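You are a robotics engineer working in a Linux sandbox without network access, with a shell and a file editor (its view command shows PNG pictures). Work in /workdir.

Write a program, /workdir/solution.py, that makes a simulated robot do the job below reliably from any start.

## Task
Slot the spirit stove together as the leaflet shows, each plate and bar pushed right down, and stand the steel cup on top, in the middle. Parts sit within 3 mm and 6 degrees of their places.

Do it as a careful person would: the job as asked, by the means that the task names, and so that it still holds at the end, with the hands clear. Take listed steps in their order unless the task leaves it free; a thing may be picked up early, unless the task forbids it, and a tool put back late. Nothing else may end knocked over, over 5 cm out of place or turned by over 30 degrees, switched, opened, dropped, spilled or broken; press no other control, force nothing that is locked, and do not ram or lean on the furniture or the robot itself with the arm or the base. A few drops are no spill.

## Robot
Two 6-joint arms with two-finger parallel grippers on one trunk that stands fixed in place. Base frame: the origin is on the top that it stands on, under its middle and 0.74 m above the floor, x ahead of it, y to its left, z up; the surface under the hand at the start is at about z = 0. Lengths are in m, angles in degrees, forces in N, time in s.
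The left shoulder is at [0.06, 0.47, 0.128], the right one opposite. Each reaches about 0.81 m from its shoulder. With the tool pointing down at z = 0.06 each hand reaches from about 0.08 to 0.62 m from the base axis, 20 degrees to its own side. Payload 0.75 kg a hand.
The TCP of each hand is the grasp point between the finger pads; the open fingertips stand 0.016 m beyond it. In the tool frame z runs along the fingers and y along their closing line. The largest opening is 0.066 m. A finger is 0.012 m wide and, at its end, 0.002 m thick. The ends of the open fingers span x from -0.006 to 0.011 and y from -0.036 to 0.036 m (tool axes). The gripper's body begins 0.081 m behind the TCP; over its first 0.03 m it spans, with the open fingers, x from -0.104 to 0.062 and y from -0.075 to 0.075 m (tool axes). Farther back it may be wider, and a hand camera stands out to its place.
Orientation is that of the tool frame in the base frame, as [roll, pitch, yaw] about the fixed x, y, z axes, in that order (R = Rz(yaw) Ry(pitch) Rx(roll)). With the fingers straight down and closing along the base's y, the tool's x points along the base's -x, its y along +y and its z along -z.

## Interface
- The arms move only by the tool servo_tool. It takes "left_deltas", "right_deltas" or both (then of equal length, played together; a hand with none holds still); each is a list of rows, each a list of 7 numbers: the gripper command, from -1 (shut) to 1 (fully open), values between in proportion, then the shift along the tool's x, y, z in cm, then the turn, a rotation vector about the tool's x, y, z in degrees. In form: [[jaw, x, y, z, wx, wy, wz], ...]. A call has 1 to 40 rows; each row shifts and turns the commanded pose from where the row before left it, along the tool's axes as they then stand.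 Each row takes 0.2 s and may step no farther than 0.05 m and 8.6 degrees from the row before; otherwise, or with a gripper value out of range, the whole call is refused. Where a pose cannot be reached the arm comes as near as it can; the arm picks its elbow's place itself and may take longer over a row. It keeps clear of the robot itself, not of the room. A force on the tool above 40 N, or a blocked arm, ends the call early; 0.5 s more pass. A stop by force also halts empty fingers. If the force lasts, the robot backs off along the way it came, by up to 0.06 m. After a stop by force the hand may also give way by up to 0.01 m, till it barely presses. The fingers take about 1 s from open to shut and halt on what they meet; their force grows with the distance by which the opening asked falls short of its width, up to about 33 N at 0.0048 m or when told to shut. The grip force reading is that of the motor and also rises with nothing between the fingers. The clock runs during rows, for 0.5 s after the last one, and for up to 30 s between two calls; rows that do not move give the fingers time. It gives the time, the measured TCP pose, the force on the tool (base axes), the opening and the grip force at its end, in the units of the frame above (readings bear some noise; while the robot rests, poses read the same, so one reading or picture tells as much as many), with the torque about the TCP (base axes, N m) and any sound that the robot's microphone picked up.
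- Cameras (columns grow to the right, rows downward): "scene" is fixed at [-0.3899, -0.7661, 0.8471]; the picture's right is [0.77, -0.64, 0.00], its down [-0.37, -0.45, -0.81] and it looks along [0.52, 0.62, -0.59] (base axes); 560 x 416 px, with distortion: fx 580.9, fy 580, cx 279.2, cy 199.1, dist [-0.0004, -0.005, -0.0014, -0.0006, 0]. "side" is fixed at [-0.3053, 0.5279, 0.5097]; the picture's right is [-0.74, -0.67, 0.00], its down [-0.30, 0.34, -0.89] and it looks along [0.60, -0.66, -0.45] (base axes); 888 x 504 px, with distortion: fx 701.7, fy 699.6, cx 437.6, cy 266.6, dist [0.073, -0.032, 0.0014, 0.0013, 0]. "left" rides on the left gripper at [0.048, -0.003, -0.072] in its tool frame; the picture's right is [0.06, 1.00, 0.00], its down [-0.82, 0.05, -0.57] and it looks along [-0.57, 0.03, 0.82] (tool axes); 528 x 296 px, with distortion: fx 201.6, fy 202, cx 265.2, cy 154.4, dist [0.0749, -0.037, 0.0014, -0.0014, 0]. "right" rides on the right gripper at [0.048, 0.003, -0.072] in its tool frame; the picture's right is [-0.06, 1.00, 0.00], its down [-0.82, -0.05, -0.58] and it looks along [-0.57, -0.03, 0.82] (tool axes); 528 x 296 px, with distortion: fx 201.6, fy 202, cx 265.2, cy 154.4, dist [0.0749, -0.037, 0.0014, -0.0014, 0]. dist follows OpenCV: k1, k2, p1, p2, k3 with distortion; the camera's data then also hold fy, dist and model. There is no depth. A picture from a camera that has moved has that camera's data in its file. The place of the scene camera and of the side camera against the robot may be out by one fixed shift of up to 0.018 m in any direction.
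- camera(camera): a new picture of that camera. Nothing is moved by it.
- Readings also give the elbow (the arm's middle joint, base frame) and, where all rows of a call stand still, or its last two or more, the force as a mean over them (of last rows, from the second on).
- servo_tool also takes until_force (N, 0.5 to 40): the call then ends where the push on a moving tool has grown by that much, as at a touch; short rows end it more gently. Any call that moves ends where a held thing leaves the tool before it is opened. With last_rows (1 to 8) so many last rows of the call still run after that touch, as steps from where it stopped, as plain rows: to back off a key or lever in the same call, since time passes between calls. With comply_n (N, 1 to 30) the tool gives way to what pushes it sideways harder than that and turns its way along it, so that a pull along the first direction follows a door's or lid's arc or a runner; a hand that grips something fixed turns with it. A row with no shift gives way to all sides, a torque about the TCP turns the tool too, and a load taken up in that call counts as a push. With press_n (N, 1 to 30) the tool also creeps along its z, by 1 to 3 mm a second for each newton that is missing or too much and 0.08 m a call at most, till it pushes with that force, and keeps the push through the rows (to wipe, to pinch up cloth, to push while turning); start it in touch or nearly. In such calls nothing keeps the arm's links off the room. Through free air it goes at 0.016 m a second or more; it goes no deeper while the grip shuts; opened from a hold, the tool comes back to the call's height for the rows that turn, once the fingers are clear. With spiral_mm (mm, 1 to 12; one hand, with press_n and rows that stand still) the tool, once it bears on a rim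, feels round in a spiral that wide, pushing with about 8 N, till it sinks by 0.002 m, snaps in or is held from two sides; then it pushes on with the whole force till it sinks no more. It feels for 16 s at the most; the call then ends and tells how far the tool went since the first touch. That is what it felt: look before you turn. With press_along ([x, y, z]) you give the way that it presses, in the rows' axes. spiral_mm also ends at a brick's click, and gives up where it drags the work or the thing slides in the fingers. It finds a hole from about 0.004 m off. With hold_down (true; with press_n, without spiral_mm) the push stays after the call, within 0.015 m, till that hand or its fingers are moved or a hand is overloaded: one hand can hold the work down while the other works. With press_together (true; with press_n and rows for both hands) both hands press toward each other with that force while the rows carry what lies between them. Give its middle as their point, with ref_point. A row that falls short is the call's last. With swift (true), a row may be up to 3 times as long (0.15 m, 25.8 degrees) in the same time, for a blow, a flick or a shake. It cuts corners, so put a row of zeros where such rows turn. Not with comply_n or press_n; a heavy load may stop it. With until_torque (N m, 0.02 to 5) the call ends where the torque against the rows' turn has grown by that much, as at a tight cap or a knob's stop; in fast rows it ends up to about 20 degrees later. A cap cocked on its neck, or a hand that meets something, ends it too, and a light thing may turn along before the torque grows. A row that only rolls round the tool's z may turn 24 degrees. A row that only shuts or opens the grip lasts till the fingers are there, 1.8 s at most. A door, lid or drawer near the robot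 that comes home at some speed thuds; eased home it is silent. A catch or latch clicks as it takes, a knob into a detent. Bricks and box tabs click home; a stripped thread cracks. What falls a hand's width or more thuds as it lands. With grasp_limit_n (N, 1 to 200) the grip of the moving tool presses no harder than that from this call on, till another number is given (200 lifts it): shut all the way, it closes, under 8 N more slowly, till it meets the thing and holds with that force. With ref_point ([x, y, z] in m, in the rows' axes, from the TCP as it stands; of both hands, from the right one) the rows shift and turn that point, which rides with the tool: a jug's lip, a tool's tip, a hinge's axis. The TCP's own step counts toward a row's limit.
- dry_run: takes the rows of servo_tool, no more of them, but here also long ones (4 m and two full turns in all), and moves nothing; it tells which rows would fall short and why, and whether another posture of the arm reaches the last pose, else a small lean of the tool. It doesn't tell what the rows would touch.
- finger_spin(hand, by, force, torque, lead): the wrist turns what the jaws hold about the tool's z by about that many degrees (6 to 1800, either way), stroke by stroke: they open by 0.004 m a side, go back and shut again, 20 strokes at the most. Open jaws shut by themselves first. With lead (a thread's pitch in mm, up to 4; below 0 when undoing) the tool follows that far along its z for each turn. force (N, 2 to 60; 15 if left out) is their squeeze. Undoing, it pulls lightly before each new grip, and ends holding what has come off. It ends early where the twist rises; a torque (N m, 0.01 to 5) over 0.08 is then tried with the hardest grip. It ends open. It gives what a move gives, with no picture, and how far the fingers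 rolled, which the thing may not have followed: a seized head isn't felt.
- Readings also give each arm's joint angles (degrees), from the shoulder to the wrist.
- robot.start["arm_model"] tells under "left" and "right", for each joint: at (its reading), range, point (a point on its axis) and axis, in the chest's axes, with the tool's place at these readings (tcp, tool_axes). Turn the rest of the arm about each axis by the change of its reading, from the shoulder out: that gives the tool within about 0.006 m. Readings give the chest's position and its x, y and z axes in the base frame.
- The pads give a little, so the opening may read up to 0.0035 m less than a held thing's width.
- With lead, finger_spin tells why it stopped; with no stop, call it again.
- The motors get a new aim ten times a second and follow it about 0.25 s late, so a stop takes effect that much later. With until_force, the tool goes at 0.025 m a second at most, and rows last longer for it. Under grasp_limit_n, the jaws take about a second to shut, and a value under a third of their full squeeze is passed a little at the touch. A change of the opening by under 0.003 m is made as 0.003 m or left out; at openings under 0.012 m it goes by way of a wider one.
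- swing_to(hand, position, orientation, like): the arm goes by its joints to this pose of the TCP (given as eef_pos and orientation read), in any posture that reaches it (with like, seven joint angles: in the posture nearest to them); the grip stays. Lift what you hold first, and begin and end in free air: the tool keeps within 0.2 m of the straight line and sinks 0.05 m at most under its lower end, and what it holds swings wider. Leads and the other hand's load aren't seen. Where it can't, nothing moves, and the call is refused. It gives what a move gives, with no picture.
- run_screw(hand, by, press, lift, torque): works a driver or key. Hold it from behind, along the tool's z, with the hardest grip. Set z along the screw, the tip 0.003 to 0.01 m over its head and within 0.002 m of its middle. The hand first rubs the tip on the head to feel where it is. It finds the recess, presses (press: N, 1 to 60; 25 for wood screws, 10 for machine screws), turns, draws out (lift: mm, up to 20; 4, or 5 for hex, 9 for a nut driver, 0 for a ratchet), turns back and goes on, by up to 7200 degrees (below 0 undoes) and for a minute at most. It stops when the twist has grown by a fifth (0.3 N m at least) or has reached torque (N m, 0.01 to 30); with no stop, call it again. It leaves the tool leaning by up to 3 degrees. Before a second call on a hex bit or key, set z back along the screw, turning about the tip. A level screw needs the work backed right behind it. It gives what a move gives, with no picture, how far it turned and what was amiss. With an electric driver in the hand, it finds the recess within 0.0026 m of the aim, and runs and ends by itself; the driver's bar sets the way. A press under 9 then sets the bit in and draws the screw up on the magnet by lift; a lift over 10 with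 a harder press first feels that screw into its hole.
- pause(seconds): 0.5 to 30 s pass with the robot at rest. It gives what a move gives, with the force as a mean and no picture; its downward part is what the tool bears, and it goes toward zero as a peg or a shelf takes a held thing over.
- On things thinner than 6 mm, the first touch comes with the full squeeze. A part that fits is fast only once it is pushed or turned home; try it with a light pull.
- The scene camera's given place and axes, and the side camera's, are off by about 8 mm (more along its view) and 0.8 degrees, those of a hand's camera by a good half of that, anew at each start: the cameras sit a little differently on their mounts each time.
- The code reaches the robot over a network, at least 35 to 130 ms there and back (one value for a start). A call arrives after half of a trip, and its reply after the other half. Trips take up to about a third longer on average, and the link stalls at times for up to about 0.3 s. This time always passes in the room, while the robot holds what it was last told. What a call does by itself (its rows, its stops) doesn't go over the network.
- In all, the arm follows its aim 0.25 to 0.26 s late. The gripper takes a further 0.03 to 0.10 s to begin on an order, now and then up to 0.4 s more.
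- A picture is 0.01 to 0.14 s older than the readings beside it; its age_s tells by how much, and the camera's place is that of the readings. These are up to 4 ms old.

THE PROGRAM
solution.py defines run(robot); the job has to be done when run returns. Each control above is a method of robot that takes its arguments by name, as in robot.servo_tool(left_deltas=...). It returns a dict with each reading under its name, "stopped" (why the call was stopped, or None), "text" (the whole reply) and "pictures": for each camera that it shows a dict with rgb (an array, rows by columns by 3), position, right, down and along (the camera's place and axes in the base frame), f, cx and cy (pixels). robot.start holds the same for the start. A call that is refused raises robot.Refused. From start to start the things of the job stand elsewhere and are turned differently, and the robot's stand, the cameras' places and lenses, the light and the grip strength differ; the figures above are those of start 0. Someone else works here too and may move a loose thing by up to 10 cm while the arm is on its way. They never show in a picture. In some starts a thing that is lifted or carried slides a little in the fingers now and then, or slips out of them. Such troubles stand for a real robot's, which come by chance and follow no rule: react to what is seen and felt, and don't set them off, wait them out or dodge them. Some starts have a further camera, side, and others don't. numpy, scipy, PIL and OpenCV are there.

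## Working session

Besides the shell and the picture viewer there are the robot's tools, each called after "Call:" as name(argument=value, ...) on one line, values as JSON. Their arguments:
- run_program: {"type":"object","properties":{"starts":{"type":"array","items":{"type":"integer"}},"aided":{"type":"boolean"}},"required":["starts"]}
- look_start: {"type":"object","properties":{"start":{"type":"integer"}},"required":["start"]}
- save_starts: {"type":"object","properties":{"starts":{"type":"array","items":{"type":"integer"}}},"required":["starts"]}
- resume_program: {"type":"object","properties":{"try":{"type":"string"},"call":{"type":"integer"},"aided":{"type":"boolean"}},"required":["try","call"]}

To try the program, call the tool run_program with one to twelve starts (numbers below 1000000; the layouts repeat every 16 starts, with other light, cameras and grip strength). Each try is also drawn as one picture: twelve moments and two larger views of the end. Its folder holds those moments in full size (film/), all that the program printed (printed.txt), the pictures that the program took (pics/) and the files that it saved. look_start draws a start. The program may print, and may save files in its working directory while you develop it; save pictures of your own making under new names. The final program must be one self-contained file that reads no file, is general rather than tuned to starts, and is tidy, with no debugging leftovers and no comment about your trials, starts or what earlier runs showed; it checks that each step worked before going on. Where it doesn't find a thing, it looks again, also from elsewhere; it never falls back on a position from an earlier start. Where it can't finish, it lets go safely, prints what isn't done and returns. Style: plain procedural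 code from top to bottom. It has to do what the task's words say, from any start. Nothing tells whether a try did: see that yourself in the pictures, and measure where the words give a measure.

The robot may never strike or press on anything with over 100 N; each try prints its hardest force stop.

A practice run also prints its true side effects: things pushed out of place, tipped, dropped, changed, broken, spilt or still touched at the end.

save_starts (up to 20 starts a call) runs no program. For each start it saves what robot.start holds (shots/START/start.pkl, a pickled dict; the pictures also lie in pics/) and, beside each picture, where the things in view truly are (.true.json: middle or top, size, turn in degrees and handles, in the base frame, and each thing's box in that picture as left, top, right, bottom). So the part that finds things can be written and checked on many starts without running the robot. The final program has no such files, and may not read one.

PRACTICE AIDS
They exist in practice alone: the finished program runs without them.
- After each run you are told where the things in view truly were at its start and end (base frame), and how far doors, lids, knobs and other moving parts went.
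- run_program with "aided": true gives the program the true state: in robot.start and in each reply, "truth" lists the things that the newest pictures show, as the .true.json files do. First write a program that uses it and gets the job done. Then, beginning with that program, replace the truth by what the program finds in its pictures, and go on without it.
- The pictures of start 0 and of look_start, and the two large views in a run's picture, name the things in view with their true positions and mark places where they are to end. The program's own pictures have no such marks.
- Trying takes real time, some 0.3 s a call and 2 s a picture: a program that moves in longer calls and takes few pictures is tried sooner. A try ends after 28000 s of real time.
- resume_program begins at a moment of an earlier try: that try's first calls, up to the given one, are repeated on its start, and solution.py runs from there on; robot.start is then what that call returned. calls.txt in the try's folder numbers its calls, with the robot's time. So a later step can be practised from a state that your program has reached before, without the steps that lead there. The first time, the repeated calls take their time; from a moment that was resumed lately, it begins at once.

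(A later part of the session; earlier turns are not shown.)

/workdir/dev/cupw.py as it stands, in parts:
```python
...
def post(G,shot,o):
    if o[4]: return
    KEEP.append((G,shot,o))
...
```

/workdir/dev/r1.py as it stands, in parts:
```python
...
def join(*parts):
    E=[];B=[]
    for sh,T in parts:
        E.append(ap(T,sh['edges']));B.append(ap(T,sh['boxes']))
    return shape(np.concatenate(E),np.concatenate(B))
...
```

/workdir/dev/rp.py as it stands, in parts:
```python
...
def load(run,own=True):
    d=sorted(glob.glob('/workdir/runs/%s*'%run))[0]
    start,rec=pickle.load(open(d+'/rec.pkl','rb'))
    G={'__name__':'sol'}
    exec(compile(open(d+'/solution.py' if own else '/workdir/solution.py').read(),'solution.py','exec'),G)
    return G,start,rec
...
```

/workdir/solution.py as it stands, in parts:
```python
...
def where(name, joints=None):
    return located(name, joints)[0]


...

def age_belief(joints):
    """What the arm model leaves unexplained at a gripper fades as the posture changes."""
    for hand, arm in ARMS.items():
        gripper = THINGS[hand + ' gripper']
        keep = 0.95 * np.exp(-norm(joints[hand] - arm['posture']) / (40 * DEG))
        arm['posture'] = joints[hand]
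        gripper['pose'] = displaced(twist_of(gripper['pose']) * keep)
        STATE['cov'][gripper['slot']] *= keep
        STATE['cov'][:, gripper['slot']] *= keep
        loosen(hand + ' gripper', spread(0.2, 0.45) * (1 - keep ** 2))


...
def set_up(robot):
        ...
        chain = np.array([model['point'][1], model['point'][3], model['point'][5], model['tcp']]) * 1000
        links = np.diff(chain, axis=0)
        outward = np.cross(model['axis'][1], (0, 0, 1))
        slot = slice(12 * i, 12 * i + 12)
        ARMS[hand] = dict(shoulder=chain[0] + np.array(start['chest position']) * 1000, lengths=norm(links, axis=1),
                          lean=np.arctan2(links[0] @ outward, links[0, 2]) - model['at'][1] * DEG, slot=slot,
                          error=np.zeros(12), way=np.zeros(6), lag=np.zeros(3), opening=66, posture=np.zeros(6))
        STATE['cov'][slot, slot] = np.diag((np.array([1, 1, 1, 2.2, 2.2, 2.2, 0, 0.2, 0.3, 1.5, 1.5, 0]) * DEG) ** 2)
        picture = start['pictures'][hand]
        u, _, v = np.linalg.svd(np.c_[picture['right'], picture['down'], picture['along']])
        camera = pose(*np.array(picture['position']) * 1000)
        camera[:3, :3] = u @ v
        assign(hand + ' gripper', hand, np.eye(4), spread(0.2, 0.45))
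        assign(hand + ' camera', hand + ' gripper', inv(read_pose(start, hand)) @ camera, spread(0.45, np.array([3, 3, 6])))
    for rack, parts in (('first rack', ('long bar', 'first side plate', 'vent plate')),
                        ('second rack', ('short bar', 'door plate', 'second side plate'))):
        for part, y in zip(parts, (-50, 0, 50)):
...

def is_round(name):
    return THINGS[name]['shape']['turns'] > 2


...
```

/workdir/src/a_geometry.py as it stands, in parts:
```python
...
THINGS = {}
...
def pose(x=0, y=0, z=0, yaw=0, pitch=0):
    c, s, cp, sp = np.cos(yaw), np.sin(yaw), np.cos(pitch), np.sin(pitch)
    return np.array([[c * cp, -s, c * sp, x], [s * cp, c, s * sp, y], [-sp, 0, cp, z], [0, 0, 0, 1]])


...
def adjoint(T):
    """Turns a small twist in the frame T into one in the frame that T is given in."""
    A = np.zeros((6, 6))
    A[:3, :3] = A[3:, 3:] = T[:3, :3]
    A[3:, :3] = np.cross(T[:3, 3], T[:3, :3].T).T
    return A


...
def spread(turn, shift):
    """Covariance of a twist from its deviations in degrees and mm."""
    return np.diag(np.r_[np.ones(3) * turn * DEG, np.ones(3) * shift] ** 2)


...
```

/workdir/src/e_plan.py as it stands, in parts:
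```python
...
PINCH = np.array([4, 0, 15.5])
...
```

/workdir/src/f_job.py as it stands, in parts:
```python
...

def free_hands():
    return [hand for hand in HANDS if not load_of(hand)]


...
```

```bash
cd /workdir && cat dev/hook.py dev/rp.py dev/cupv.py dev/snap3.py dev/build.sh dev/lg.sh dev/ov.py; ls runs | tail -30; ls /tmp/*.pkl
```

```text
# ================================================================ development hook
import pickle as _pk, time as _tm, traceback as _tb, sys as _sys
np.set_printoptions(precision=1, suppress=True, linewidth=200)
_REC=[];_OUT=[];_CUR={}
def _say(*a):
    s='%3d %6.1f '%(len(_REC),_CUR.get('t',0))+' '.join(str(x) for x in a);_OUT.append(s)
    if _CUR.get('echo'): print(s)
_SEEN=[]
def _truth(ts):
    ts=ts['things'] if isinstance(ts,dict) else ts
    for t in ts:
        key=(t['name'],tuple(t['centre']),t['yaw'] if t['name'] not in('spirit burner','flame ring') else 0,t['tilt'])
        if key in _SEEN: continue
        _SEEN.append(key)
        if t['name']=='stove pan': _CUR['pan']=pose(t['centre'][0]*1000,t['centre'][1]*1000,0,(t['yaw']+90)*DEG)
        c=np.array(t['centre'])*1000
        if len(_REC)>12: _say('      TRUE',t['name'],c,'P',moved(inv(_CUR.get('pan',np.eye(4))),c)[:2],'yaw',t['yaw'],'tilt',t['tilt'],np.array(t['foot_top_z'])*1000)
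class _Robot:
    def __init__(s,r): s.r=r;s.start=r.start;s.Refused=getattr(r,'Refused',Exception)
    def __getattr__(s,n):
        def f(**k):
            o=getattr(s.r,n)(**k);_REC.append((n,k,o));_CUR['t']=o.get('time',_CUR.get('t',0))
            if 'truth' in o: _truth(o['truth'])
            if o.get('stopped'): _say('STOPPED',o['stopped'])
            return o
        return f
def _wrap(name,show):
    f=globals()[name]
    def g(*a,**k):
        if show is None: _say('>',name,*[x for x in a if isinstance(x,(str,float,int))]);return f(*a,**k)
        o=f(*a,**k);s=show(o,*a,**k)
        if s:_say(s)
        return o
    globals()[name]=g
def _tw(t): return np.r_[t[:3]/DEG,t[3:]]
def _sf(o,shot,name,*a):
    if _sys._getframe(2).f_code.co_name in('best_fit','<listcomp>'): return
    if _CUR.get('draw'): _CUR['draw'](shot,name,o)
    if not o['length']: return
    if _CUR.get('quiet'): return
    return '    fit %s/%s share %.2f len %d tw %s chi %.0f'%(shot['hand'],name,o['share'],o['length'],_tw(o['twist']),o['surprise'])
_wrap('fit_thing',_sf)
_wrap('best_fit',_sf)
_wrap('detect',lambda o,s,n:'detect %s %s %s'%(n,o,np.r_[where(n)[:2,3],twist_of(where(n))[2]/DEG] if o else ''))
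_wrap('plan',lambda o,n,s:'plan %s cost %.1f %s'%(n,o['cost'],' '.join([o.get('taker',''),o.get('setter','')]+['%s/%.0f'%(moved(o[k],PINCH),np.degrees(np.arcsin(o[k][0,2]))) for k in(('grip','next_grip') if o.get('taker')!=o.get('setter') else('grip',)) if k in o])))
def _ss(o,h,goal,*a,**k):
    T=where(h+' gripper');e=twist_of(T@inv(goal))[:3]/DEG
    return '    steer %s z %.1f err %s rot %s Fz %.1f w %.1f'%(h,goal[2,3],T[:3,3]-goal[:3,3],e,ARMS[h]['push'],ARMS[h]['width'])
_wrap('steer',_ss)
def _sn(o,h,shift,*a):
    T=where(h+' gripper');T0=_CUR['T0']
    return '    nudge %s %s got %s rot %s z %.1f Fz %.1f w %.1f'%(h,np.array(shift,float),T[:3,3]-T0[:3,3],twist_of(T@inv(T0))[:3]/DEG,T[2,3],ARMS[h]['push'],ARMS[h]['width'])
_nudge=nudge
def nudge(h,*a,**k): _CUR['T0']=where(h+' gripper');return _nudge(h,*a,**k)
_wrap('nudge',_sn)
_wrap('travel',lambda o,h,g:'  travel %s q %s at %s err %s'%(h,g/DEG,where(h+' gripper')[:3,3],arm_frames(h,STATE['joints'][h])[-1,:3,3]-arm_frames(h,g)[-1,:3,3]))
_wrap('set_jaws',lambda o,h,w:'  jaws %s %s -> %.1f'%(h,w,ARMS[h]['width']))
_wrap('offset',lambda o,n,g:'  offset %s %s'%(n,np.array(o)))
_wrap('set_down',lambda o,h,n,*a:'SET %s %s'%(n,_tw(twist_of(inv(THINGS[n]['seat'])@THINGS[n]['pose']))))
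for _n in('take','pass_over','set_down','survey','go_and_watch','push_home','recover','look_again','note_fall','lift_clear'):
    if _n in globals(): _wrap(_n,None)
_wrap('settle',lambda o,*a:'settled %s %s'%([ARMS[h]['error']/DEG for h in HANDS],[np.r_[where(n)[:2,3],twist_of(where(n))[2]/DEG] for n in LOOSE]))
_Setback=Setback.__init__
def _si(s,m): _say('SETBACK',m);_Setback(s,m[:110])
Setback.__init__=_si
_run=run
def run(robot):
    t0=_tm.process_time()
    try: _run(_Robot(robot))
    except Exception: _say(_tb.format_exc());print(_tb.format_exc()[-400:])
    finally:
        _say('cal',[(h,ARMS[h]['error']/DEG) for h in HANDS],'cpu',_tm.process_time()-t0)
        if not _CUR.get('echo'):
            open('log.txt','w').write('\n'.join(_OUT)+'\n');_pk.dump((robot.start,_REC),open('rec.pkl','wb'))
# helper: replay a run with the CURRENT src up to call N (stops by End); gives G (globals)
import sys,os,pickle,glob,numpy as np,cv2,io,contextlib
sys.path.insert(0,'/workdir/dev')
from mont import mont
class End(BaseException): pass
def load(run,own=True):
    d=sorted(glob.glob('/workdir/runs/%s*'%run))[0]
    start,rec=pickle.load(open(d+'/rec.pkl','rb'))
    G={'__name__':'sol'}
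    exec(compile(open(d+'/solution.py' if own else '/workdir/solution.py').read(),'solution.py','exec'),G)
    return G,start,rec
def play(G,start,rec,upto,echo=False):
    class R:
        def __init__(s): s.start=start;s.i=0;s.Refused=KeyError
        def __getattr__(s,n):
            def f(**k):
                if s.i>=len(rec) or s.i>=upto: raise End()
                m,kk,o=rec[s.i];s.i+=1
                if m!=n: sys.stderr.write('DIVERGED %d %s %s\n'%(s.i,m,n));raise End()
                return o
            return f
    G['_CUR'].update(echo=True)
    G['SHOTS']=[];ms=G['make_shot']
    def make_shot(*a):
        s=ms(*a);s['call']=len(G['_REC']);G['SHOTS'].append(s);return s
    G['make_shot']=make_shot
    with contextlib.redirect_stdout(sys.stdout if echo else io.StringIO()):
        try: G['run'](R())
        except End: pass
    return G
# cupv.py variant... : replays the cup from snapshots with text patches, compares belief with truth
import sys,pickle,glob,numpy as np,io,contextlib,os
np.set_printoptions(precision=1,suppress=True,linewidth=200)
class End(BaseException): pass
def replay(path,patches,verbose=False,post=None):
    src=open('/workdir/solution.py').read()
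    for a,b in patches:
        assert a in src,a
        src=src.replace(a,b)
    G={'__name__':'s'};exec(src,G)
    d,place,i0,rec=pickle.load(open(path,'rb'))
    for k in d: G[k].update(d[k])
    G['STATE'].setdefault('setbacks',0)
    sh=G['make_shapes']()
    for n in sh: G['THINGS'][n]['shape']=sh[n]
    T={}
    class R:
        Refused=KeyError;i=0
        def __getattr__(s,n):
            def f(**k):
                j=s.i
                if n=='servo_tool' and j<len(rec) and rec[j][0]!=n: return s.last
                while j<len(rec) and rec[j][0]!=n: j+=1
                if j>=len(rec): raise End()
                s.i=j+1;o=rec[j][2]
                for t in o.get('truth') or []: T[t['name']]=t
                if n!='camera': s.last=o
                return o
            return f
    for n,k,o in rec:
        for t in o.get('truth') or []:
            if t['name']=='stove pan': T[t['name']]=t
    r=G['STATE']['robot']=R();out=[];me=G['measure'];where=G['where']
    def measure(shot,name,slack):
        ok=me(shot,name,slack)
        c=T.get('steel cup')
        if name=='cup' and c and c['centre'][2]>0.12:
            a=np.radians(c['yaw']);true=np.r_[(np.array(c['centre'])-T['stove pan']['centre'])[:2]*1000-14*np.array([np.cos(a),np.sin(a)]),c['centre'][2]*1000]
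            bel=G['middle_of']('cup')-where('pan')[:3,3]*(1,1,0)
            out.append((i0+r.i,shot['hand'],ok,bel-true,G['holder_of']('cup'),true))
            if post: post(G,shot,out[-1])
        return ok
    G['measure']=measure
    try:
        with contextlib.redirect_stdout(io.StringIO()): G['keep_trying'](14,G['advance'],'cup',place)
    except (End,KeyError): pass
    if verbose: print('\n'.join(l for l in G['_OUT'] if 'fit' in l or 'SET' in l))
    return out
CUP="circles((31, 1), (30.5, 70), (30.5, 3))"
def report(label,patches):
    E=[]
    for p in sorted(glob.glob('/tmp/snap_cup_*.pkl')):
        o=replay(p,patches);held=[x for x in o if x[4]];free=[x for x in o if not x[4]]
        if os.environ.get('V'): print(p[14:-4],' '.join('%s%s'%(x[1][0],x[3]) for x in o))
        E.append([held[1][3],held[min(5,len(held)-1)][3],free[-1][3] if free else np.full(3,np.nan)])
    E=np.array(E);h=np.linalg.norm(E[...,:2],axis=2)
    print(label,'| first %s rms %.2f | last held %s rms %.2f | free %s rms %.2f | dz %s'%(h[:,0],np.sqrt(np.mean(h[:,0]**2)),h[:,1],np.sqrt(np.mean(h[:,1]**2)),h[:,2],np.sqrt(np.nanmean(h[:,2]**2)),E[:,1,2]),flush=True)
if __name__=='__main__':
    V={'base':[],'outer':[(CUP,"circles((31, 1), (32, 69.6), (30.5, 70), (30.5, 3))")],
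       'nobottom':[(CUP,"circles((31, 1), (30.5, 70))")],
       'noownpan':[("    if base:\n        measure(shot, base, PUSHED)\n","")]}
    for v in sys.argv[1:]: report(v,V[v])
# snap3.py RUNS : belief before every grasp and every set_down -> /tmp/sd_RUN.pkl
import sys,copy;sys.path.insert(0,'/workdir/dev')
from rp import *
def state(G):
    return copy.deepcopy(dict(ARMS={h:{k:v for k,v in a.items() if k!='lens'} for h,a in G['ARMS'].items()},THINGS={n:{k:v for k,v in t.items() if k!='shape'} for n,t in G['THINGS'].items()},STATE={k:v for k,v in G['STATE'].items() if k!='robot'}))
if __name__=='__main__':
  for run in sys.argv[1:]:
    G,start,rec=load(run);out=[]
    def wrap(fn):
        f=G[fn]
        def g(*a):
            out.append((fn,a,len(G['_REC']),state(G)));return f(*a)
        G[fn]=g
    for fn in('grasp','set_down','advance'): wrap(fn)
    with contextlib.redirect_stderr(sys.stdout): play(G,start,rec,9999)
    lens={h:{k:v for k,v in G['ARMS'][h]['lens'].items() if k!='image'} for h in G['HANDS']}
    pickle.dump((lens,out),open('/tmp/sd_%s.pkl'%run,'wb'));print(run,len(out),len(G['_REC']),len(rec),flush=True)
#!/bin/bash
cd /workdir; cat src/[a-f]_*.py > solution.py
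[ "$1" = dev ] && cat dev/hook.py >> solution.py
python3 -m py_compile solution.py && rm -rf __pycache__; wc -l solution.py
#!/bin/bash
# lg.sh RUNDIR from to [grep -v pattern]
d=$(ls -d /workdir/runs/$1* | head -1)
awk -v a=$2 -v b=$3 '$1>=a && $1<=b' $d/log.txt | sed -E 's/^ *([0-9]+) +[0-9.]+ +/\1 /; s/ +/ /g; s/\[ /[/g; s/ \]/]/g; s/ share//; s/ len//' | grep -Ev "${4:-^$}" | cut -c1-${W:-150}
# ov.py RUN calls names : overlays of the chosen fits (best_fit) ; RAW=1 adds the bare crop
import sys;sys.path.insert(0,'/workdir/dev')
from rp import *
inv=np.linalg.inv
def overlay(G,o,W=520,Hh=400):
    shot,name=o['shot'],o['name'];S=G['solids_in'](shot);T0=S[name][1]
    placed=[(s,o['seen']@inv(T0)@at) for s,at in map(S.pop,[name]+G['carried_by'](name))]
    px=np.concatenate([G['edge_samples'](shot,s,at,placed+list(S.values()),2)[1] for s,at in placed])
    if len(px)==0: return []
    lo=np.maximum(px.min(0)-12,0).astype(int);hi=np.minimum(px.max(0)+12,[528,296]).astype(int)
    Z=min(W/(hi[0]-lo[0]),Hh/(hi[1]-lo[1]))
    im=(255*(shot['rgb'][lo[1]:hi[1],lo[0]:hi[0]]/255)**float(os.environ.get('GAM',0.7))).astype(np.uint8)
    im=cv2.resize(im,None,fx=Z,fy=Z,interpolation=cv2.INTER_CUBIC);raw=im.copy()
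    for p in (px-lo+0.5)*Z-0.5: cv2.circle(im,(int(p[0]*16),int(p[1]*16)),10,(0,255,0),-1,cv2.LINE_AA,4)
    cv2.putText(im,'%d %s %s %.2f'%(len(G['_REC']),shot['hand'],name,o['share']),(3,14),0,0.5,(255,255,0),1)
    return [raw,im] if os.environ.get('RAW') else [im]
if __name__=='__main__':
    G,start,rec=load(sys.argv[1],not os.environ.get('SRC'));calls=[int(c) for c in sys.argv[2].split(',')];names=sys.argv[3].split(',');ims=[]
    bf=G['best_fit']
    def best_fit(shot,name,slack):
        o=bf(shot,name,slack)
        if len(G['_REC']) in calls and any(n in name for n in names) and o['length']: ims.extend(overlay(G,o))
        return o
    G['best_fit']=best_fit
    play(G,start,rec,max(calls));mont(ims[:9],int(os.environ.get('COLS',3)),'/workdir/v/a.png')
010_start0
011_start0
011_start5
012_start5
013_start5
014_start5
015_start5
016_start0
016_start1
016_start11
016_start2
016_start3
016_start9
017_start0
018_start0
019_start1
019_start3
019_start9
020_start10
020_start4
020_start6
020_start7
020_start8
020_start9
021_start12
021_start13
021_start14
021_start15
021_start4
021_start7
/tmp/020_start4.pkl
/tmp/020_start7.pkl
/tmp/end_019_start1.pkl
/tmp/end_019_start3.pkl
/tmp/end_020_start10.pkl
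/tmp/end_020_start6.pkl
/tmp/end_020_start8.pkl
/tmp/end_020_start9.pkl
/tmp/sd_019_start1.pkl
/tmp/sd_019_start3.pkl
/tmp/sd_020_start10.pkl
/tmp/sd_020_start4.pkl
/tmp/sd_020_start6.pkl
/tmp/sd_020_start8.pkl
/tmp/sd_020_start9.pkl
/tmp/sd_021_start12.pkl
/tmp/sd_021_start13.pkl
/tmp/sd_021_start14.pkl
/tmp/sd_021_start15.pkl
/tmp/sd_021_start4.pkl
/tmp/sd_021_start7.pkl
/tmp/snap_cup_019_start1.pkl
/tmp/snap_cup_019_start3.pkl
/tmp/snap_cup_020_start10.pkl
/tmp/snap_cup_020_start6.pkl
/tmp/snap_cup_020_start8.pkl
/tmp/snap_cup_020_start9.pkl
```

```bash
cd /workdir && grep -n "set_down\|SETBACK\|SET " runs/021_start4/log.txt | cut -c1-150; python3 - <<'E'
import pickle
s,rec=pickle.load(open('/workdir/runs/021_start4/rec.pkl','rb'))
for n,k,o in rec[250:]:
    if o.get('truth'):
        t=o['truth'];t=t['things'] if isinstance(t,dict) else t
        for x in t[:3]: print(x)
        break
print(len(rec), rec[-1][2].get('time'))
E
```

```text
209: 62  127.5 > set_down left burner pan
268:100  168.7 SET burner [ 0.3 -0.  -0.   0.6 -0.2 -0.1]
278:106  176.2 SETBACK the flame ring is not where it was
305:124  197.6 > set_down left flame ring pan
359:158  231.3 SET flame ring [-0.1 -0.3  0.1  0.2  0.8  0.3]
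382:172  249.6 > set_down left first side plate pan
449:219  304.2 SET first side plate [ 0.5  3.9  0.9 -5.7  3.   2.5]
476:239  333.7 > set_down left first side plate pan
537:278  372.3 SET first side plate [ 0.1  0.1  0.2 -0.   0.3 -0.1]
559:292  392.3 > set_down right second side plate pan
620:332  438.1 SET second side plate [ 0.2  0.   0.1 -0.  -0.1  0.1]
643:346  456.7 > set_down left vent plate pan
737:400  519.2 SET vent plate [ 0.4 -0.7 -0.1  0.2  0.2 -0.4]
758:415  540.8 > set_down right door plate pan
859:470  614.7 SETBACK the door plate does not go down
874:475  622.2 > set_down right door plate pan
960:527  678.6 SET door plate [-0.1  0.3  0.3  0.2  0.3  0.2]
980:541  699.6 > set_down left long bar pan
1052:584  751.8 SET long bar [-0.  -0.1  0.2  0.4 -0.1 -0.3]
1073:599  774.6 > set_down left short bar pan
1147:642  827.5 SET short bar [ 0.   0.2 -0.2 -0.2 -0.2 -0.3]
1167:656  845.8 > set_down left cup pan
1216:689  885.6 SET cup [-0.1 -0.2  0.   0.7  0.6 -0. ]
{'name': 'stove pan', 'centre': [0.234, 0.063, 0.011], 'size': [0.163, 0.142, 0.022], 'yaw': 85.0, 'tilt': 0, 'foot_top_z': [0.0, 0.022]}
{'name': 'side plate', 'centre': [0.24, 0.121, 0.075], 'size': [0.13, 0.003, 0.076], 'yaw': -5.0, 'tilt': 1, 'foot_top_z': [0.037, 0.114]}
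{'name': 'side plate', 'centre': [0.209, -0.174, 0.05], 'size': [0.13, 0.003, 0.076], 'yaw': -5.0, 'tilt': 0, 'foot_top_z': [0.012, 0.088]}
691 893.4
```

```bash
cd /workdir && dev/lg.sh 021_start4 172 225 'rack|rest|TRUE (spirit|flame|stove)' | head -90
```

```text
172 TRUE side plate [174. 315. 100.] P [81.7 -245.8] yaw 5.0 tilt 1 [61. 139.]
172 steer left z 133.9 err [0.7 0.4 0.5] rot [-0.2 0.5 -0.3] Fz -9.4 w 2.7
172 plan first side plate cost 0.1 left left [0.6 0. 56.2]/-0
172 > set_down left first side plate pan
173 TRUE side plate [242. 124. 108.] P [-2.7 -61.5] yaw -4.0 tilt 1 [69. 146.]
173 travel left q [-61.2 8.7 95.6 -2. 76.8 -55.3] at [246.5 123. 141.2] err [1.7 1.2 -0.6]
174 TRUE side plate [240. 122. 90.] P [-0.8 -59.3] yaw -5.0 tilt 0 [51. 128.]
174 steer left z 121.8 err [0.2 -0.6 1.4] rot [0.2 -0. 0.] Fz 5.6 w 2.7
174 > go_and_watch first side plate
175 TRUE side plate [240. 123. 89.] P [-0.7 -60.3] yaw -5.0 tilt 1 [51. 127.]
175 travel right q [42.6 23.5 78.8 49.7 71.1 -90.] at [329.1 -23.3 164.5] err [-0.3 -0.1 -8.1]
177 TRUE side plate [239. 122. 88.] P [0.2 -59.2] yaw -5.0 tilt 1 [50. 127.]
177 fit right/pan 0.57 2267 tw [0.1 0.3 0.3 -0.6 -0.5 0.1] chi 2
177 fit right/first side plate 0.72 691 tw [0.3 0.2 0.1 -0. 1. -0.5] chi 1
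179 fit left/pan 0.73 3773 tw [-0.1 0.1 -0.1 -0.2 0.3 -0.2] chi 1
180 TRUE side plate [239. 122. 77.] P [0.2 -59.2] yaw -5.0 tilt 0 [39. 115.]
180 nudge left [0.3 0. -11.9] got [-0.2 -0. -11.] rot [-0.1 -0.1 -0.1] z 111.0 Fz 5.5 w 2.7
181 TRUE side plate [239. 123. 76.] P [0.2 -60.2] yaw -5.0 tilt 0 [38. 115.]
182 fit right/pan 0.56 2248 tw [0.1 0.2 0.1 -0.2 0.2 0.2] chi 1
182 fit right/first side plate 0.69 666 tw [-0.1 0.2 -0.2 -0.5 0.3 0.4] chi 2
184 fit left/pan 0.73 3828 tw [-0.1 0.1 -0.1 0.3 -0.2 0.1] chi 3
185 TRUE side plate [239. 121. 71.] P [0.1 -58.2] yaw -5.0 tilt 0 [33. 110.]
185 nudge left [0.5 -0.5 -5.9] got [0.3 -1.3 -4.6] rot [-0.1 -0.1 -0.] z 105.2 Fz 4.4 w 2.7
186 TRUE side plate [239. 122. 70.] P [0.2 -59.2] yaw -5.0 tilt 0 [32. 109.]
187 fit right/pan 0.54 2243 tw [0.1 0.1 0.1 0.2 -0.1 -0.1] chi 1
187 fit right/first side plate 0.64 672 tw [0.3 0.4 -0.1 -0.1 0.1 0.3] chi 1
189 fit left/pan 0.73 3910 tw [-0. 0.1 -0.1 -0.1 -0.4 0.1] chi 3
190 TRUE side plate [239. 122. 66.] P [0.2 -59.2] yaw -5.0 tilt 0 [27. 104.]
190 nudge left [0.2 -0.1 -5.2] got [-0. 0.2 -4.4] rot [-0. 0. -0.] z 99.6 Fz 4.9 w 2.7
190 > push_home left first side plate pan
191 TRUE side plate [240. 121. 63.] P [-0.9 -58.3] yaw -5.0 tilt 0 [24. 101.]
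191 nudge left [0.1 0. -3.] got [0.5 -1. -3.2] rot [-0.1 -0.1 -0.1] z 96.4 Fz 5.2 w 2.7
192 TRUE side plate [240. 120. 60.] P [-1. -57.3] yaw -5.0 tilt 0 [22. 98.]
192 nudge left [0. 0.3 -3.] got [-0. -0.4 -2.4] rot [-0. 0. 0.1] z 94.0 Fz 10.1 w 2.7
193 TRUE side plate [240. 120. 60.] P [-1. -57.3] yaw -5.0 tilt 1 [22. 98.]
193 nudge left [-0. -0. -3.] got [-0.2 -0.5 -0.2] rot [-0.2 0.1 0.] z 93.8 Fz 16.9 w 2.7
194 nudge left [-0. -0. -3.] got [0.1 -0.1 -0.1] rot [-0.2 -0.2 -0.] z 93.7 Fz 19.3 w 2.7
195 nudge left [0. 0. 6.4] got [0. 0.2 -0.] rot [0. 0. -0.] z 93.7 Fz 9.0 w 2.7
197 fit right/pan 0.56 1879 tw [0. 0.1 0.1 -0.2 0. -0.] chi 0
197 fit right/first side plate 0.66 643 tw [0.1 -0.5 0. 0.3 0.4 -0.] chi 2
197 offset first side plate [2.8 15.7]
198 nudge left [0. -0. -3.] got [0. 0.1 -0.] rot [0. 0. -0.] z 93.8 Fz 14.1 w 2.7
199 nudge left [0. -0. -3.] got [-0. -0.3 -0.] rot [-0.1 0. 0.] z 93.7 Fz 19.5 w 2.7
200 nudge left [0. 0. 7.] got [0.1 0.3 0.2] rot [0.1 -0. -0.] z 94.0 Fz 2.3 w 2.7
202 fit right/pan 0.55 1938 tw [0. 0.1 -0. -0.1 0.1 -0.1] chi 0
202 fit right/first side plate 0.66 643 tw [-0.1 -0.3 -0. 0.2 0.1 -0.3] chi 1
202 offset first side plate [2.5 15.9]
203 TRUE side plate [231. 124. 48.] P [8.3 -60.5] yaw -5.0 tilt 4 [6. 90.]
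203 STOPPED stopped in row 3 (left hand): it sank and bears again, or is held from two sides; the commanded pose is now the measured one
204 TRUE side plate [232. 124. 48.] P [7.3 -60.6] yaw -5.0 tilt 4 [6. 90.]
204 nudge left [4.2 -0.7 -3.] got [1.4 0.3 0.1] rot [-0.1 0. -0.1] z 81.3 Fz 0.6 w 2.7
205 TRUE side plate [235. 123. 48.] P [4.2 -59.9] yaw -5.0 tilt 4 [6. 90.]
205 nudge left [2.4 -0.5 -3.] got [2.6 0. 0.] rot [-0.3 -0.1 0.] z 81.3 Fz 5.4 w 2.7
206 nudge left [1.4 -0.2 -3.] got [0.4 -0.5 -0.1] rot [-0.2 -0.1 -0.1] z 81.3 Fz 11.0 w 2.7
207 TRUE side plate [236. 123. 48.] P [3.2 -59.9] yaw -5.0 tilt 4 [6. 90.]
207 nudge left [-0. 0. -3.] got [0.8 -0.6 -0.1] rot [-0.2 -0.1 0.] z 81.2 Fz 16.9 w 2.7
208 TRUE side plate [237. 122. 48.] P [2.2 -59.] yaw -5.0 tilt 4 [6. 90.]
208 nudge left [-0. -0. -3.] got [0.2 -0.6 -0.2] rot [-0.2 -0.1 0.1] z 81.0 Fz 23.8 w 2.7
209 nudge left [0. 0. 9.] got [0.4 0.4 0.] rot [0.3 0.1 -0.] z 81.0 Fz 3.3 w 2.7
211 fit right/pan 0.56 1889 tw [0. 0. 0.1 0. -0.1 -0.] chi 0
211 fit right/first side plate 0.68 567 tw [1.8 3.4 1.5 -4.9 3.7 -0.5] chi 62
211 offset first side plate [8. -2.3]
212 TRUE side plate [237. 123. 48.] P [2.2 -60.] yaw -5.0 tilt 4 [6. 90.]
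212 jaws left 26 -> 25.6
213 steer left z 85.9 err [0.1 -0.3 -2.7] rot [0.2 0.1 -0.1] Fz -1.7 w 25.6
214 steer left z 95.9 err [-0.2 0.6 -8.2] rot [1.1 0.5 0.3] Fz -7.6 w 25.6
215 steer left z 140.9 err [-0.3 0.2 -0.9] rot [0.1 -0. -0.1] Fz -8.2 w 25.6
217 fit right/pan 0.51 2558 tw [0. 0.1 0.3 -0.1 -0.1 0.1] chi 2
217 fit right/first side plate 0.66 660 tw [0.3 3.7 0.6 -5.4 2.5 2.6] chi 58
219 fit left/pan 0.67 4595 tw [-0.2 -0. -0. 0. -0. -0.1] chi 1
219 SET first side plate [0.5 3.9 0.9 -5.7 3. 2.5]
219 > go_and_watch first side plate 30
220 travel left q [-73.4 -21.3 139.9 26.1 32.8 -44.5] at [195.1 182.4 123.4] err [1.6 1.5 1.5]
222 fit left/pan 0.60 2522 tw [0.2 -0.3 0. 0.1 -0. 0.5] chi 4
222 fit left/first side plate 0.73 950 tw [-0.5 -0.3 -0.9 1. -3.1 1.6] chi 14
222 > go_and_watch first side plate 50
223 travel left q [-75. 11.8 92.4 12.3 82.4 -112.8] at [202.3 102.5 143.] err [-0.2 0.3 0.2]
225 fit left/pan 0.68 3436 tw [0. -0.2 0. -0.3 -0.4 0.5] chi 3
225 fit left/first side plate 0.78 872 tw [-0.2 -0.2 -0.3 -0.4 -0.4 0.3] chi 4
225 plan first side plate cost 0.3 left left [0. 0. 57.]/0
225 > take first side plate
```

```bash
cd /workdir && cat > dev/ins.py <<'E'
# ins.py variant... : replays the watches of each plate's set_down from snapshots; belief against truth
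import sys,pickle,glob,numpy as np,os,copy
np.set_printoptions(precision=1,suppress=True,linewidth=200)
inv=np.linalg.inv
TN={'first side plate':'side plate','second side plate':'side plate'}
def pack():
    for p in sorted(glob.glob('/tmp/sd_*.pkl')):
        run=p[8:-4]
        if os.path.exists('/tmp/in_%s.pkl'%run): continue
        lens,snaps=pickle.load(open(p,'rb'));start,rec=pickle.load(open('/workdir/runs/%s/rec.pkl'%run,'rb'));out=[]
        for j,(fn,a,i0,st) in enumerate(snaps):
            if fn!='set_down' or a[2]!='pan': continue
            hand=a[0];looks=[];i1=snaps[j+1][2] if j+1<len(snaps) else len(rec);T=[]
            for i in range(0,i1):
                n,k,o=rec[i]
                for t in o.get('truth') or []:
                    if t['name']=='stove pan': pan=t
                if o.get('truth'): T=T[-40:]+o['truth']
                if i<i0: continue
                if n=='servo_tool' and k.get(hand+'_deltas') and k[hand+'_deltas'][0][0]>-1: break
                if n=='camera': looks.append((i+1,k['camera'],o['pictures'][k['camera']],{x:v for x,v in rec[i-1][2].items() if x not in('pictures','text')},o.get('truth') or [],pan))
            out.append((a,i0,st,looks))
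        pickle.dump(out,open('/tmp/in_%s.pkl'%run,'wb'))
CACHE={}
def replay(patches,only=None,names=None,post=None):
    src=open('/workdir/solution.py').read().split('# ====')[0]
    for a,b in patches:
        assert a in src,a
        src=src.replace(a,b)
    G={'__name__':'s'};exec(src,G);sh=G['make_shapes']();where=G['where'];R=[]
    bf=G['best_fit'];last={}
    def best_fit(shot,name,slack):
        f='/tmp/pf/%s_%d.pkl'%(shot['run'],shot['call'])
        if name=='pan' and os.path.exists(f): return dict(pickle.load(open(f,'rb')),shot=shot)
        o=last[name]=bf(shot,name,slack)
        if name=='pan': pickle.dump({k:v for k,v in o.items() if k!='shot'},open(f,'wb'))
        return o
    G['best_fit']=best_fit;os.makedirs('/tmp/pf',exist_ok=True)
    for p in sorted(glob.glob('/tmp/in_*.pkl')):
        run=p[8:-4]
        if only and not any(run.endswith(x) for x in only): continue
        for (hand,name,base,place),i0,st,looks in pickle.load(open(p,'rb')):
            if names and not any(n in name for n in names): continue
            for k in st: G[k].update(st[k])
            for n in sh: G['THINGS'][n]['shape']=sh[n]
            slack=lambda:G['play_in_hand'](name) if 'play_in_hand' in G else G['SLIPPED']
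            G['loosen'](name,slack()/2);row=[]
            for call,cam,pic,reply,truth,pan in looks:
                G['note'](reply);shot=G['make_shot'](cam,pic);shot.update(run=run,call=call);G['age_belief'](shot['joints'])
                if cam!=hand or name!='cup': G['measure'](shot,'pan',G['PUSHED'])
                if cam==hand and not G['is_round'](name): continue
                ok=G['measure'](shot,name,slack());mid=G['middle_of'](name)-where('pan')[:3,3]*(1,1,0)
                c=[np.array(t['centre'])*1000-np.array(pan['centre'])*(1000,1000,0) for t in truth if TN.get(name,name).split()[0] in t['name'] and name.split()[-1] in t['name']]
                if not c: continue
                e=(mid-min(c,key=lambda x:np.linalg.norm(x-mid)))@G['pose'](yaw=G['yaw_of'](where(name)))[:3,:3]
                o=last[name];row.append((call,ok,e,o['share'],o['surprise'],G['twist_of'](inv(G['pose'](yaw=round((G['yaw_of'](where(name))-G['yaw_of'](where('pan')))/np.pi*2)*np.pi/2))@inv(where('pan'))@where(name))[:3]*57.3))
                if post: post(G,o,row[-1])
            R.append((run,name,row))
    return R
def report(label,patches,**k):
    R=replay(patches,**k)
    for run,name,row in R:
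        if os.environ.get('V') or any(np.abs(r[2]).max()>1.8 or not r[1] for r in row):
            print('  ',run[2:],name[:10],row[0][0],' '.join('%s%s%.2f/%.0f'%('' if r[1] else 'X',r[2],r[3],r[4]) for r in row).replace('[ ','[').replace('  ',' '))
    for j in (0,2,3):
        E=np.array([row[j][2] for _,_,row in R if len(row)>j]);print(label,j,'rms',np.round(np.sqrt((E**2).mean(0)),2).tolist(),'mean',np.round(E.mean(0),2).tolist(),'chi',np.percentile([row[j][4] for _,_,row in R if len(row)>j],[50,90]),end=' | ')
    A=np.array([row[-1][5] for _,_,row in R if row]);print('last rot median abs',np.round(np.median(np.abs(A),0),2).tolist(),np.round(np.percentile(np.abs(A),90,axis=0),2).tolist(),flush=True)
    return R
if __name__=='__main__':
    pack();report('base',[],names=('plate','bar'))
E
export OMP_NUM_THREADS=1 OPENBLAS_NUM_THREADS=1; time python3 dev/ins.py
```

```text
Traceback (most recent call last):
  File "/workdir/dev/ins.py", line 70, in <module>
    pack();report('base',[],names=('plate','bar'))
           ~~~~~~^^^^^^^^^^^^^^^^^^^^^^^^^^^^^^^^^
  File "/workdir/dev/ins.py", line 61, in report
    R=replay(patches,**k)
  File "/workdir/dev/ins.py", line 50, in replay
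    if cam!=hand or name!='cup': G['measure'](shot,'pan',G['PUSHED'])
                                 ~~~~~~~~~~~~^^^^^^^^^^^^^^^^^^^^^^^^
  File "<string>", line 621, in measure
  File "/workdir/dev/ins.py", line 35, in best_fit
    o=last[name]=bf(shot,name,slack)
                 ~~^^^^^^^^^^^^^^^^^
  File "<string>", line 611, in best_fit
  File "<string>", line 594, in fit_thing
  File "<string>", line 584, in solids_in
KeyError: 'shape'

real	0m2.333s
user	0m0.991s
sys	0m1.026s
```

```bash
cd /workdir && sed -i "s/for n in sh: G\['THINGS'\]\[n\]\['shape'\]=sh\[n\]/for n in G['THINGS']: G['THINGS'][n]['shape']=sh.get(n)/" dev/ins.py && export OMP_NUM_THREADS=1 OPENBLAS_NUM_THREADS=1; time python3 dev/ins.py
```

```text
   9_start1 first side 169 [1.1 -0.8 0.2]0.64/1 [1.7 -1.3 0.4]0.61/2 [1.5 -1.1 0.9]0.58/1 [1.7 -2.2 0.7]0.57/7
   9_start3 door plate 330 [-0.2 0.3 0.4]0.67/1 [-1.2 0.3 0.3]0.68/1 [-1.3 0.6 0.1]0.66/0 [-2.3 -0.2 -0.1]0.62/1
   0_start10 second sid 216 [-1.6 -2.3 2.6]0.70/16 [-1. -2.  1.6]0.68/1 [-1.5 -1.9 1.8]0.68/1 [-1.6 -1.9 1.7]0.65/6
   0_start10 vent plate 277 [1.5 -0.5 1.2]0.68/9 [1.2 -0.3 2.2]0.64/1 [1.8 0.2 1.6]0.69/0 [1.3 -1.  1. ]0.62/3
   0_start10 short bar 463 [-0.6 1.1 0.4]0.79/1 [-0.  1.6 -0.5]0.69/2 [0.4 2. -0. ]0.68/1 [-0.1 1.9 -0.9]0.71/3
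   0_start6 door plate 345 [1.9 0.5 0. ]0.68/3 [1.5 0.4 0.2]0.69/2 [1.3 -0.3 0.2]0.71/2 [1.2 0.4 -0.2]0.66/2
   0_start8 first side 176 [0.7 0.7 -0.9]0.72/0 [2.1 0.4 -1. ]0.72/1 [1.9 0.2 0. ]0.69/2 [2.1 0.1 -0.4]0.67/7
   0_start8 door plate 358 [1.1 0.1 -0.2]0.58/1 [0.9 0.3 0.1]0.58/6 [0.7 0.7 -0.2]0.55/1 [2. -0.6 -0.1]0.64/12
   1_start12 long bar 411 [-0.  1.  0.5]0.81/12 [-0.2 1.7 -1.1]0.75/5 [0.3 1.8 -0.3]0.76/1 [2.3 6.6 -4.4]0.67/105
   1_start12 long bar 447 [-1.7 3.8 -0.8]0.79/12 [-1.  3.1 -0.7]0.74/3 [-1.3 2.4 -0.6]0.73/1 [-0.7 2.2 -1.2]0.70/1 [-1.5 2. -0.9]0.74/6 [-1.  1.2 -1.1]0.69/85
   1_start14 vent plate 273 [2.2 -0.  1.2]0.63/1 [1. 1.1 0.2]0.62/88 [1. 1.1 0. ]0.61/1 [1.6 0. -0.6]0.60/300 [0.4 0.3 -0.9]0.61/2 [-1.4 2.8 -3.5]0.56/191
   1_start15 vent plate 300 [1.4 -0.1 -0.1]0.64/1 [1.4 -0.4 0.7]0.66/0 [0.8 -0.  0.1]0.61/0 [-2.8 5.5 -4.6]0.65/20
   1_start15 door plate 410 [0.3 0.4 1.2]0.75/1 [1.1 0.5 1.4]0.71/2 [0.8 0.8 0.7]0.71/0 [2.8 2.6 2.6]0.78/129 [3. 2.6 2.7]0.78/1
   1_start15 long bar 493 [1.7 -0.3 0.7]0.62/1 [1.7 -0.2 1.4]0.57/3 [1.3 -0.3 2.8]0.59/44 [3.1 -0.2 2.4]0.53/1
   1_start15 short bar 550 [-0.9 -1.4 2.2]0.49/69 [-0.1 -1.8 1.8]0.56/3 [-0.6 -1.6 1.5]0.57/2 [-0.1 -1.  1.2]0.65/5
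   1_start4 first side 177 [0.4 0.8 0.7]0.72/1 [-0.1 -0.3 0.5]0.69/2 [0.1 -0.3 0.8]0.64/1 [-0.6 0.5 0. ]0.66/2 [-0.5 0.7 0.1]0.66/1 [-1.3 3.8 -1.4]0.68/62
   1_start4 door plate 420 [-0.1 1.4 0.9]0.71/1 [0.4 1.6 0.2]0.71/3 [0.8 1.6 0.7]0.74/1 [1.2 1.6 1.1]0.72/317 [1.7 1.7 0.9]0.68/9 [1.1 2.4 -0.6]0.69/14
   1_start7 door plate 337 [0.3 0. -0.2]0.76/1 [0.4 0.7 0.4]0.69/0 [-0.1 0.3 0.1]0.72/1 [0.7 -2.  1.3]0.62/93
base 0 rms [0.91, 0.83, 0.71] mean [0.19, 0.05, 0.32] chi [0.7 4.6] | base 2 rms [0.84, 0.84, 0.69] mean [0.17, 0.03, 0.22] chi [0.8 2. ] | base 3 rms [1.08, 1.3, 0.98] mean [0.24, 0.28, -0.02] chi [ 2.5 21.6] | last rot median abs [0.59, 0.55, 0.32] [1.79, 1.38, 0.88]
real	5m47.521s
user	5m43.379s
sys	0m3.602s
```

```bash
cd /workdir && cat > dev/ins2.py <<'E'
import sys;sys.path.insert(0,'/workdir/dev')
from ins import *
def play(turn,shift):
    return ("def free_hands():","""def play_in_hand(name):
    carry = adjoint(inv(THINGS[name]['pose']) @ pose(*PINCH))
    return carry @ spread(np.array(%s), np.array(%s)) @ carry.T


def free_hands():"""%(turn,shift))
H=[]
def post(G,o,r):
    n=o['name'];T=G['THINGS'][n]['pose'];nrm=T[:3,1]*np.sign(T[1,1]);y=(T[:3,3]-G['PINCH'])@nrm
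    H.append((o['shot']['run'],n,G['holder_of'](n)[0],r[0],np.array([y,np.degrees(nrm[2]),np.degrees(nrm[0])])))
V={'loose':[play([1.5,4,1.5],[2.5,1.5,2.5])],'tight':[play([0.5,4,0.4],[2.5,0.3,2.5])]}
for v in sys.argv[1:]:
    H.clear();R=report(v,V[v],names=('plate','bar'),post=post)
    third={(run,row[2][0]) for run,n,row in R if len(row)>2}
    if v=='loose':
        for run in sorted({h[0] for h in H}): print(run[2:],' '.join(h[2]+str(h[4]) for h in sorted(H,key=lambda h:h[2]) if h[0]==run and (run,h[3]) in third).replace('[ ','[').replace('  ',' '))
E
export OMP_NUM_THREADS=1 OPENBLAS_NUM_THREADS=1; (python3 dev/ins2.py loose > /tmp/o1.txt &  python3 dev/ins2.py tight > /tmp/o2.txt; wait); grep -v '^  ' /tmp/o1.txt; cat /tmp/o2.txt
```

```text
loose 0 rms [0.95, 0.92, 0.87] mean [0.19, 0.05, 0.34] chi [0.7 3.6] | loose 2 rms [0.91, 0.94, 0.75] mean [0.22, 0.03, 0.24] chi [0.9 2.3] | loose 3 rms [1.16, 1.43, 1.01] mean [0.25, 0.21, -0.04] chi [ 3.3 21.1] | last rot median abs [0.59, 0.49, 0.33] [1.67, 1.37, 0.9]
9_start1 l[-1.4 -0.6 0. ] l[-0.  0.1 -0.3] l[-0.7 -0.9 -0.1] l[0.1 -0.1 0.2] l[0.2 0.4 0.3] l[1.4 -0.5 -0.4]
9_start3 l[-0.  0.  0.5] l[-0.6 -0.3 -0. ] l[0.5 -0.4 -0. ] l[-0.  0.1 -0.3] l[0.3 -0.5 -0.1] l[0.8 0.5 0.9]
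0_start10 l[-0.4 -0.6 0. ] l[-1.3 -0.4 -0.2] l[-0.7 -0.7 -0.4] l[0.5 -1.9 0.3] r[-1.4 -0.1 -0. ] r[1.  0.1 -0.2]
0_start4 l[0.2 -0.3 0.4] l[0.5 0.2 -0.2] l[0.1 0.4 0. ] r[-1.5 -0.8 0.2] r[0.4 -0.1 -0.3]
0_start6 l[0.2 0.3 -0.2] l[0.1 0.2 0.4] l[-0.2 0.1 -0.1] l[0.2 0.9 0.3] l[-0.4 1.1 0.1] r[-0.2 0. -0.3]
0_start8 l[0.  0.3 -0. ] l[0.3 0.1 -0.5] l[-0.1 -0.7 -0.5] r[-1.3 -0.2 -0.5] r[0.1 -0.4 -0. ] r[-0.2 -1.2 -0. ]
0_start9 l[0.4 0.4 -0.3] l[-1.1 -0.3 0.2] l[-0.5 0.7 -0.2] l[-0.8 -0.7 -0.2] r[-0.1 -0.1 -0.2] r[-0.3 0. -0.6]
1_start12 l[-0.7 -0.2 -0.6] l[-0.7 -0.  0.4] l[1.9 -0.8 -1.4] l[2.9 2.3 0.3] r[0.8 0.3 0.2] r[-0.2 1. -0.5] r[0.1 -0.3 -0.1]
1_start13 l[-0. -0.  0.4] l[0. 0.4 0.5] l[0.3 -0.4 -0. ] l[0.4 -0.3 0.2] l[-0.3 -0.6 -0.4] l[0.5 1.3 -0.3]
1_start14 l[-0.1 -0.4 -0.1] l[0.2 0.2 0.1] l[0.8 0.5 0.4] r[-0.4 -0.2 -0.7] r[0.6 1. -0.4]
1_start15 l[-0.7 -0.4 -0. ] l[0.8 0. -1. ] l[1. 0.2 0.3] l[0.9 -0.1 0. ] l[-0.6 9.7 -0.7] l[-0.9 2.3 0.9] r[0.5 1.1 -0. ]
1_start4 l[0.8 -0.  0. ] l[0.9 0.2 0.1] l[1.4 0.8 0.1] l[0.5 0.6 0. ] l[1.  2.1 -0.7] r[-1.1 -0.6 0.1] r[1.4 0.4 -0.2] r[-0.2 -0.1 0.1]
1_start7 l[-0.7 0.1 -0.8] l[-0.3 0.5 -0.4] l[0.4 1.4 0.1] r[0.7 -0.2 -0.5] r[0.3 0.9 -0.3] r[-0.7 -0.6 -0.4]
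   9_start3 door plate 330 [-0.1 0.3 0.4]0.67/1 [-1.  0.3 0.4]0.67/1 [-1.2 0.7 0.1]0.66/0 [-2.2 -0.1 -0.1]0.62/0
   0_start10 second sid 216 [-1.2 -1.8 2. ]0.70/22 [-0.7 -1.6 1.2]0.67/0 [-1.2 -1.6 1.5]0.68/1 [-1.3 -1.6 1.4]0.66/8
   0_start10 vent plate 277 [1.4 -0.3 1.3]0.68/12 [1.2 -0.3 2.3]0.64/1 [1.9 0.2 1.7]0.68/1 [1.4 -0.9 1.1]0.62/4
   0_start10 short bar 463 [-0.7 1.  0.7]0.78/1 [-0.1 1.5 -0.3]0.68/2 [0.3 1.8 0.2]0.67/1 [-0.2 1.7 -0.8]0.72/3
   0_start8 first side 176 [0.7 0.7 -0.9]0.72/1 [2.2 0.3 -0.9]0.72/1 [1.8 0.2 0.1]0.70/2 [2.  0.1 -0.4]0.67/10
   0_start8 door plate 358 [1.  0.2 -0.1]0.58/1 [1.1 0.2 0. ]0.58/7 [0.9 0.6 -0.3]0.56/1 [2.1 -1.2 -0.9]0.62/19
   0_start9 short bar 488 [-1. -0.4 -0.2]0.68/0 [-0.4 -0.2 -0. ]0.69/0 [-0.5 -0.7 -0.4]0.71/1 [-2. -0.6 -0.5]0.63/28
   1_start12 long bar 447 [-1.7 3.5 -0.6]0.80/14 [-0.9 2.7 -0.6]0.74/5 [-1.2 1.9 -0.5]0.73/1 [-0.7 1.9 -1.1]0.71/1 [-1.5 1.7 -0.9]0.74/6 [-0.9 0.8 -0.9]0.69/87
   1_start14 vent plate 273 [2.2 -0.  1.1]0.63/1 [2. -0.2 1.2]0.61/80 [1.7 -0.  1. ]0.61/1 [1.9 -0.3 0.1]0.60/327 [0.7 -0.1 -0.3]0.61/4 [-0.2 1. -1.9]0.58/273
   1_start15 door plate 410 [0.2 0.2 1.1]0.75/1 [1. 0.4 1.4]0.71/2 [0.7 0.7 0.7]0.71/0 [1.9 2.1 1.9]0.75/111 [2.2 2.1 2.1]0.77/1
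   1_start15 long bar 493 [1.3 -0.3 0.8]0.61/1 [1.6 -0.3 1.5]0.57/2 [0.7 -0.8 1.2]0.55/0 [2. -0.1 0.7]0.62/1
   1_start4 door plate 420 [-0.2 1.2 0.9]0.70/1 [0.2 1.4 0.1]0.71/2 [0.6 1.4 0.6]0.73/1 [0.6 1.1 0.5]0.67/245 [1.2 1.3 0.5]0.67/14 [0.8 2.2 -0.1]0.69/20
tight 0 rms [0.91, 0.76, 0.65] mean [0.2, 0.06, 0.31] chi [0.8 5.3] | tight 2 rms [0.83, 0.73, 0.6] mean [0.2, 0.02, 0.23] chi [0.8 1.7] | tight 3 rms [0.96, 0.76, 0.51] mean [0.24, 0.14, 0.04] chi [ 3.  21.1] | last rot median abs [0.56, 0.46, 0.28] [1.61, 1.33, 0.7]
```

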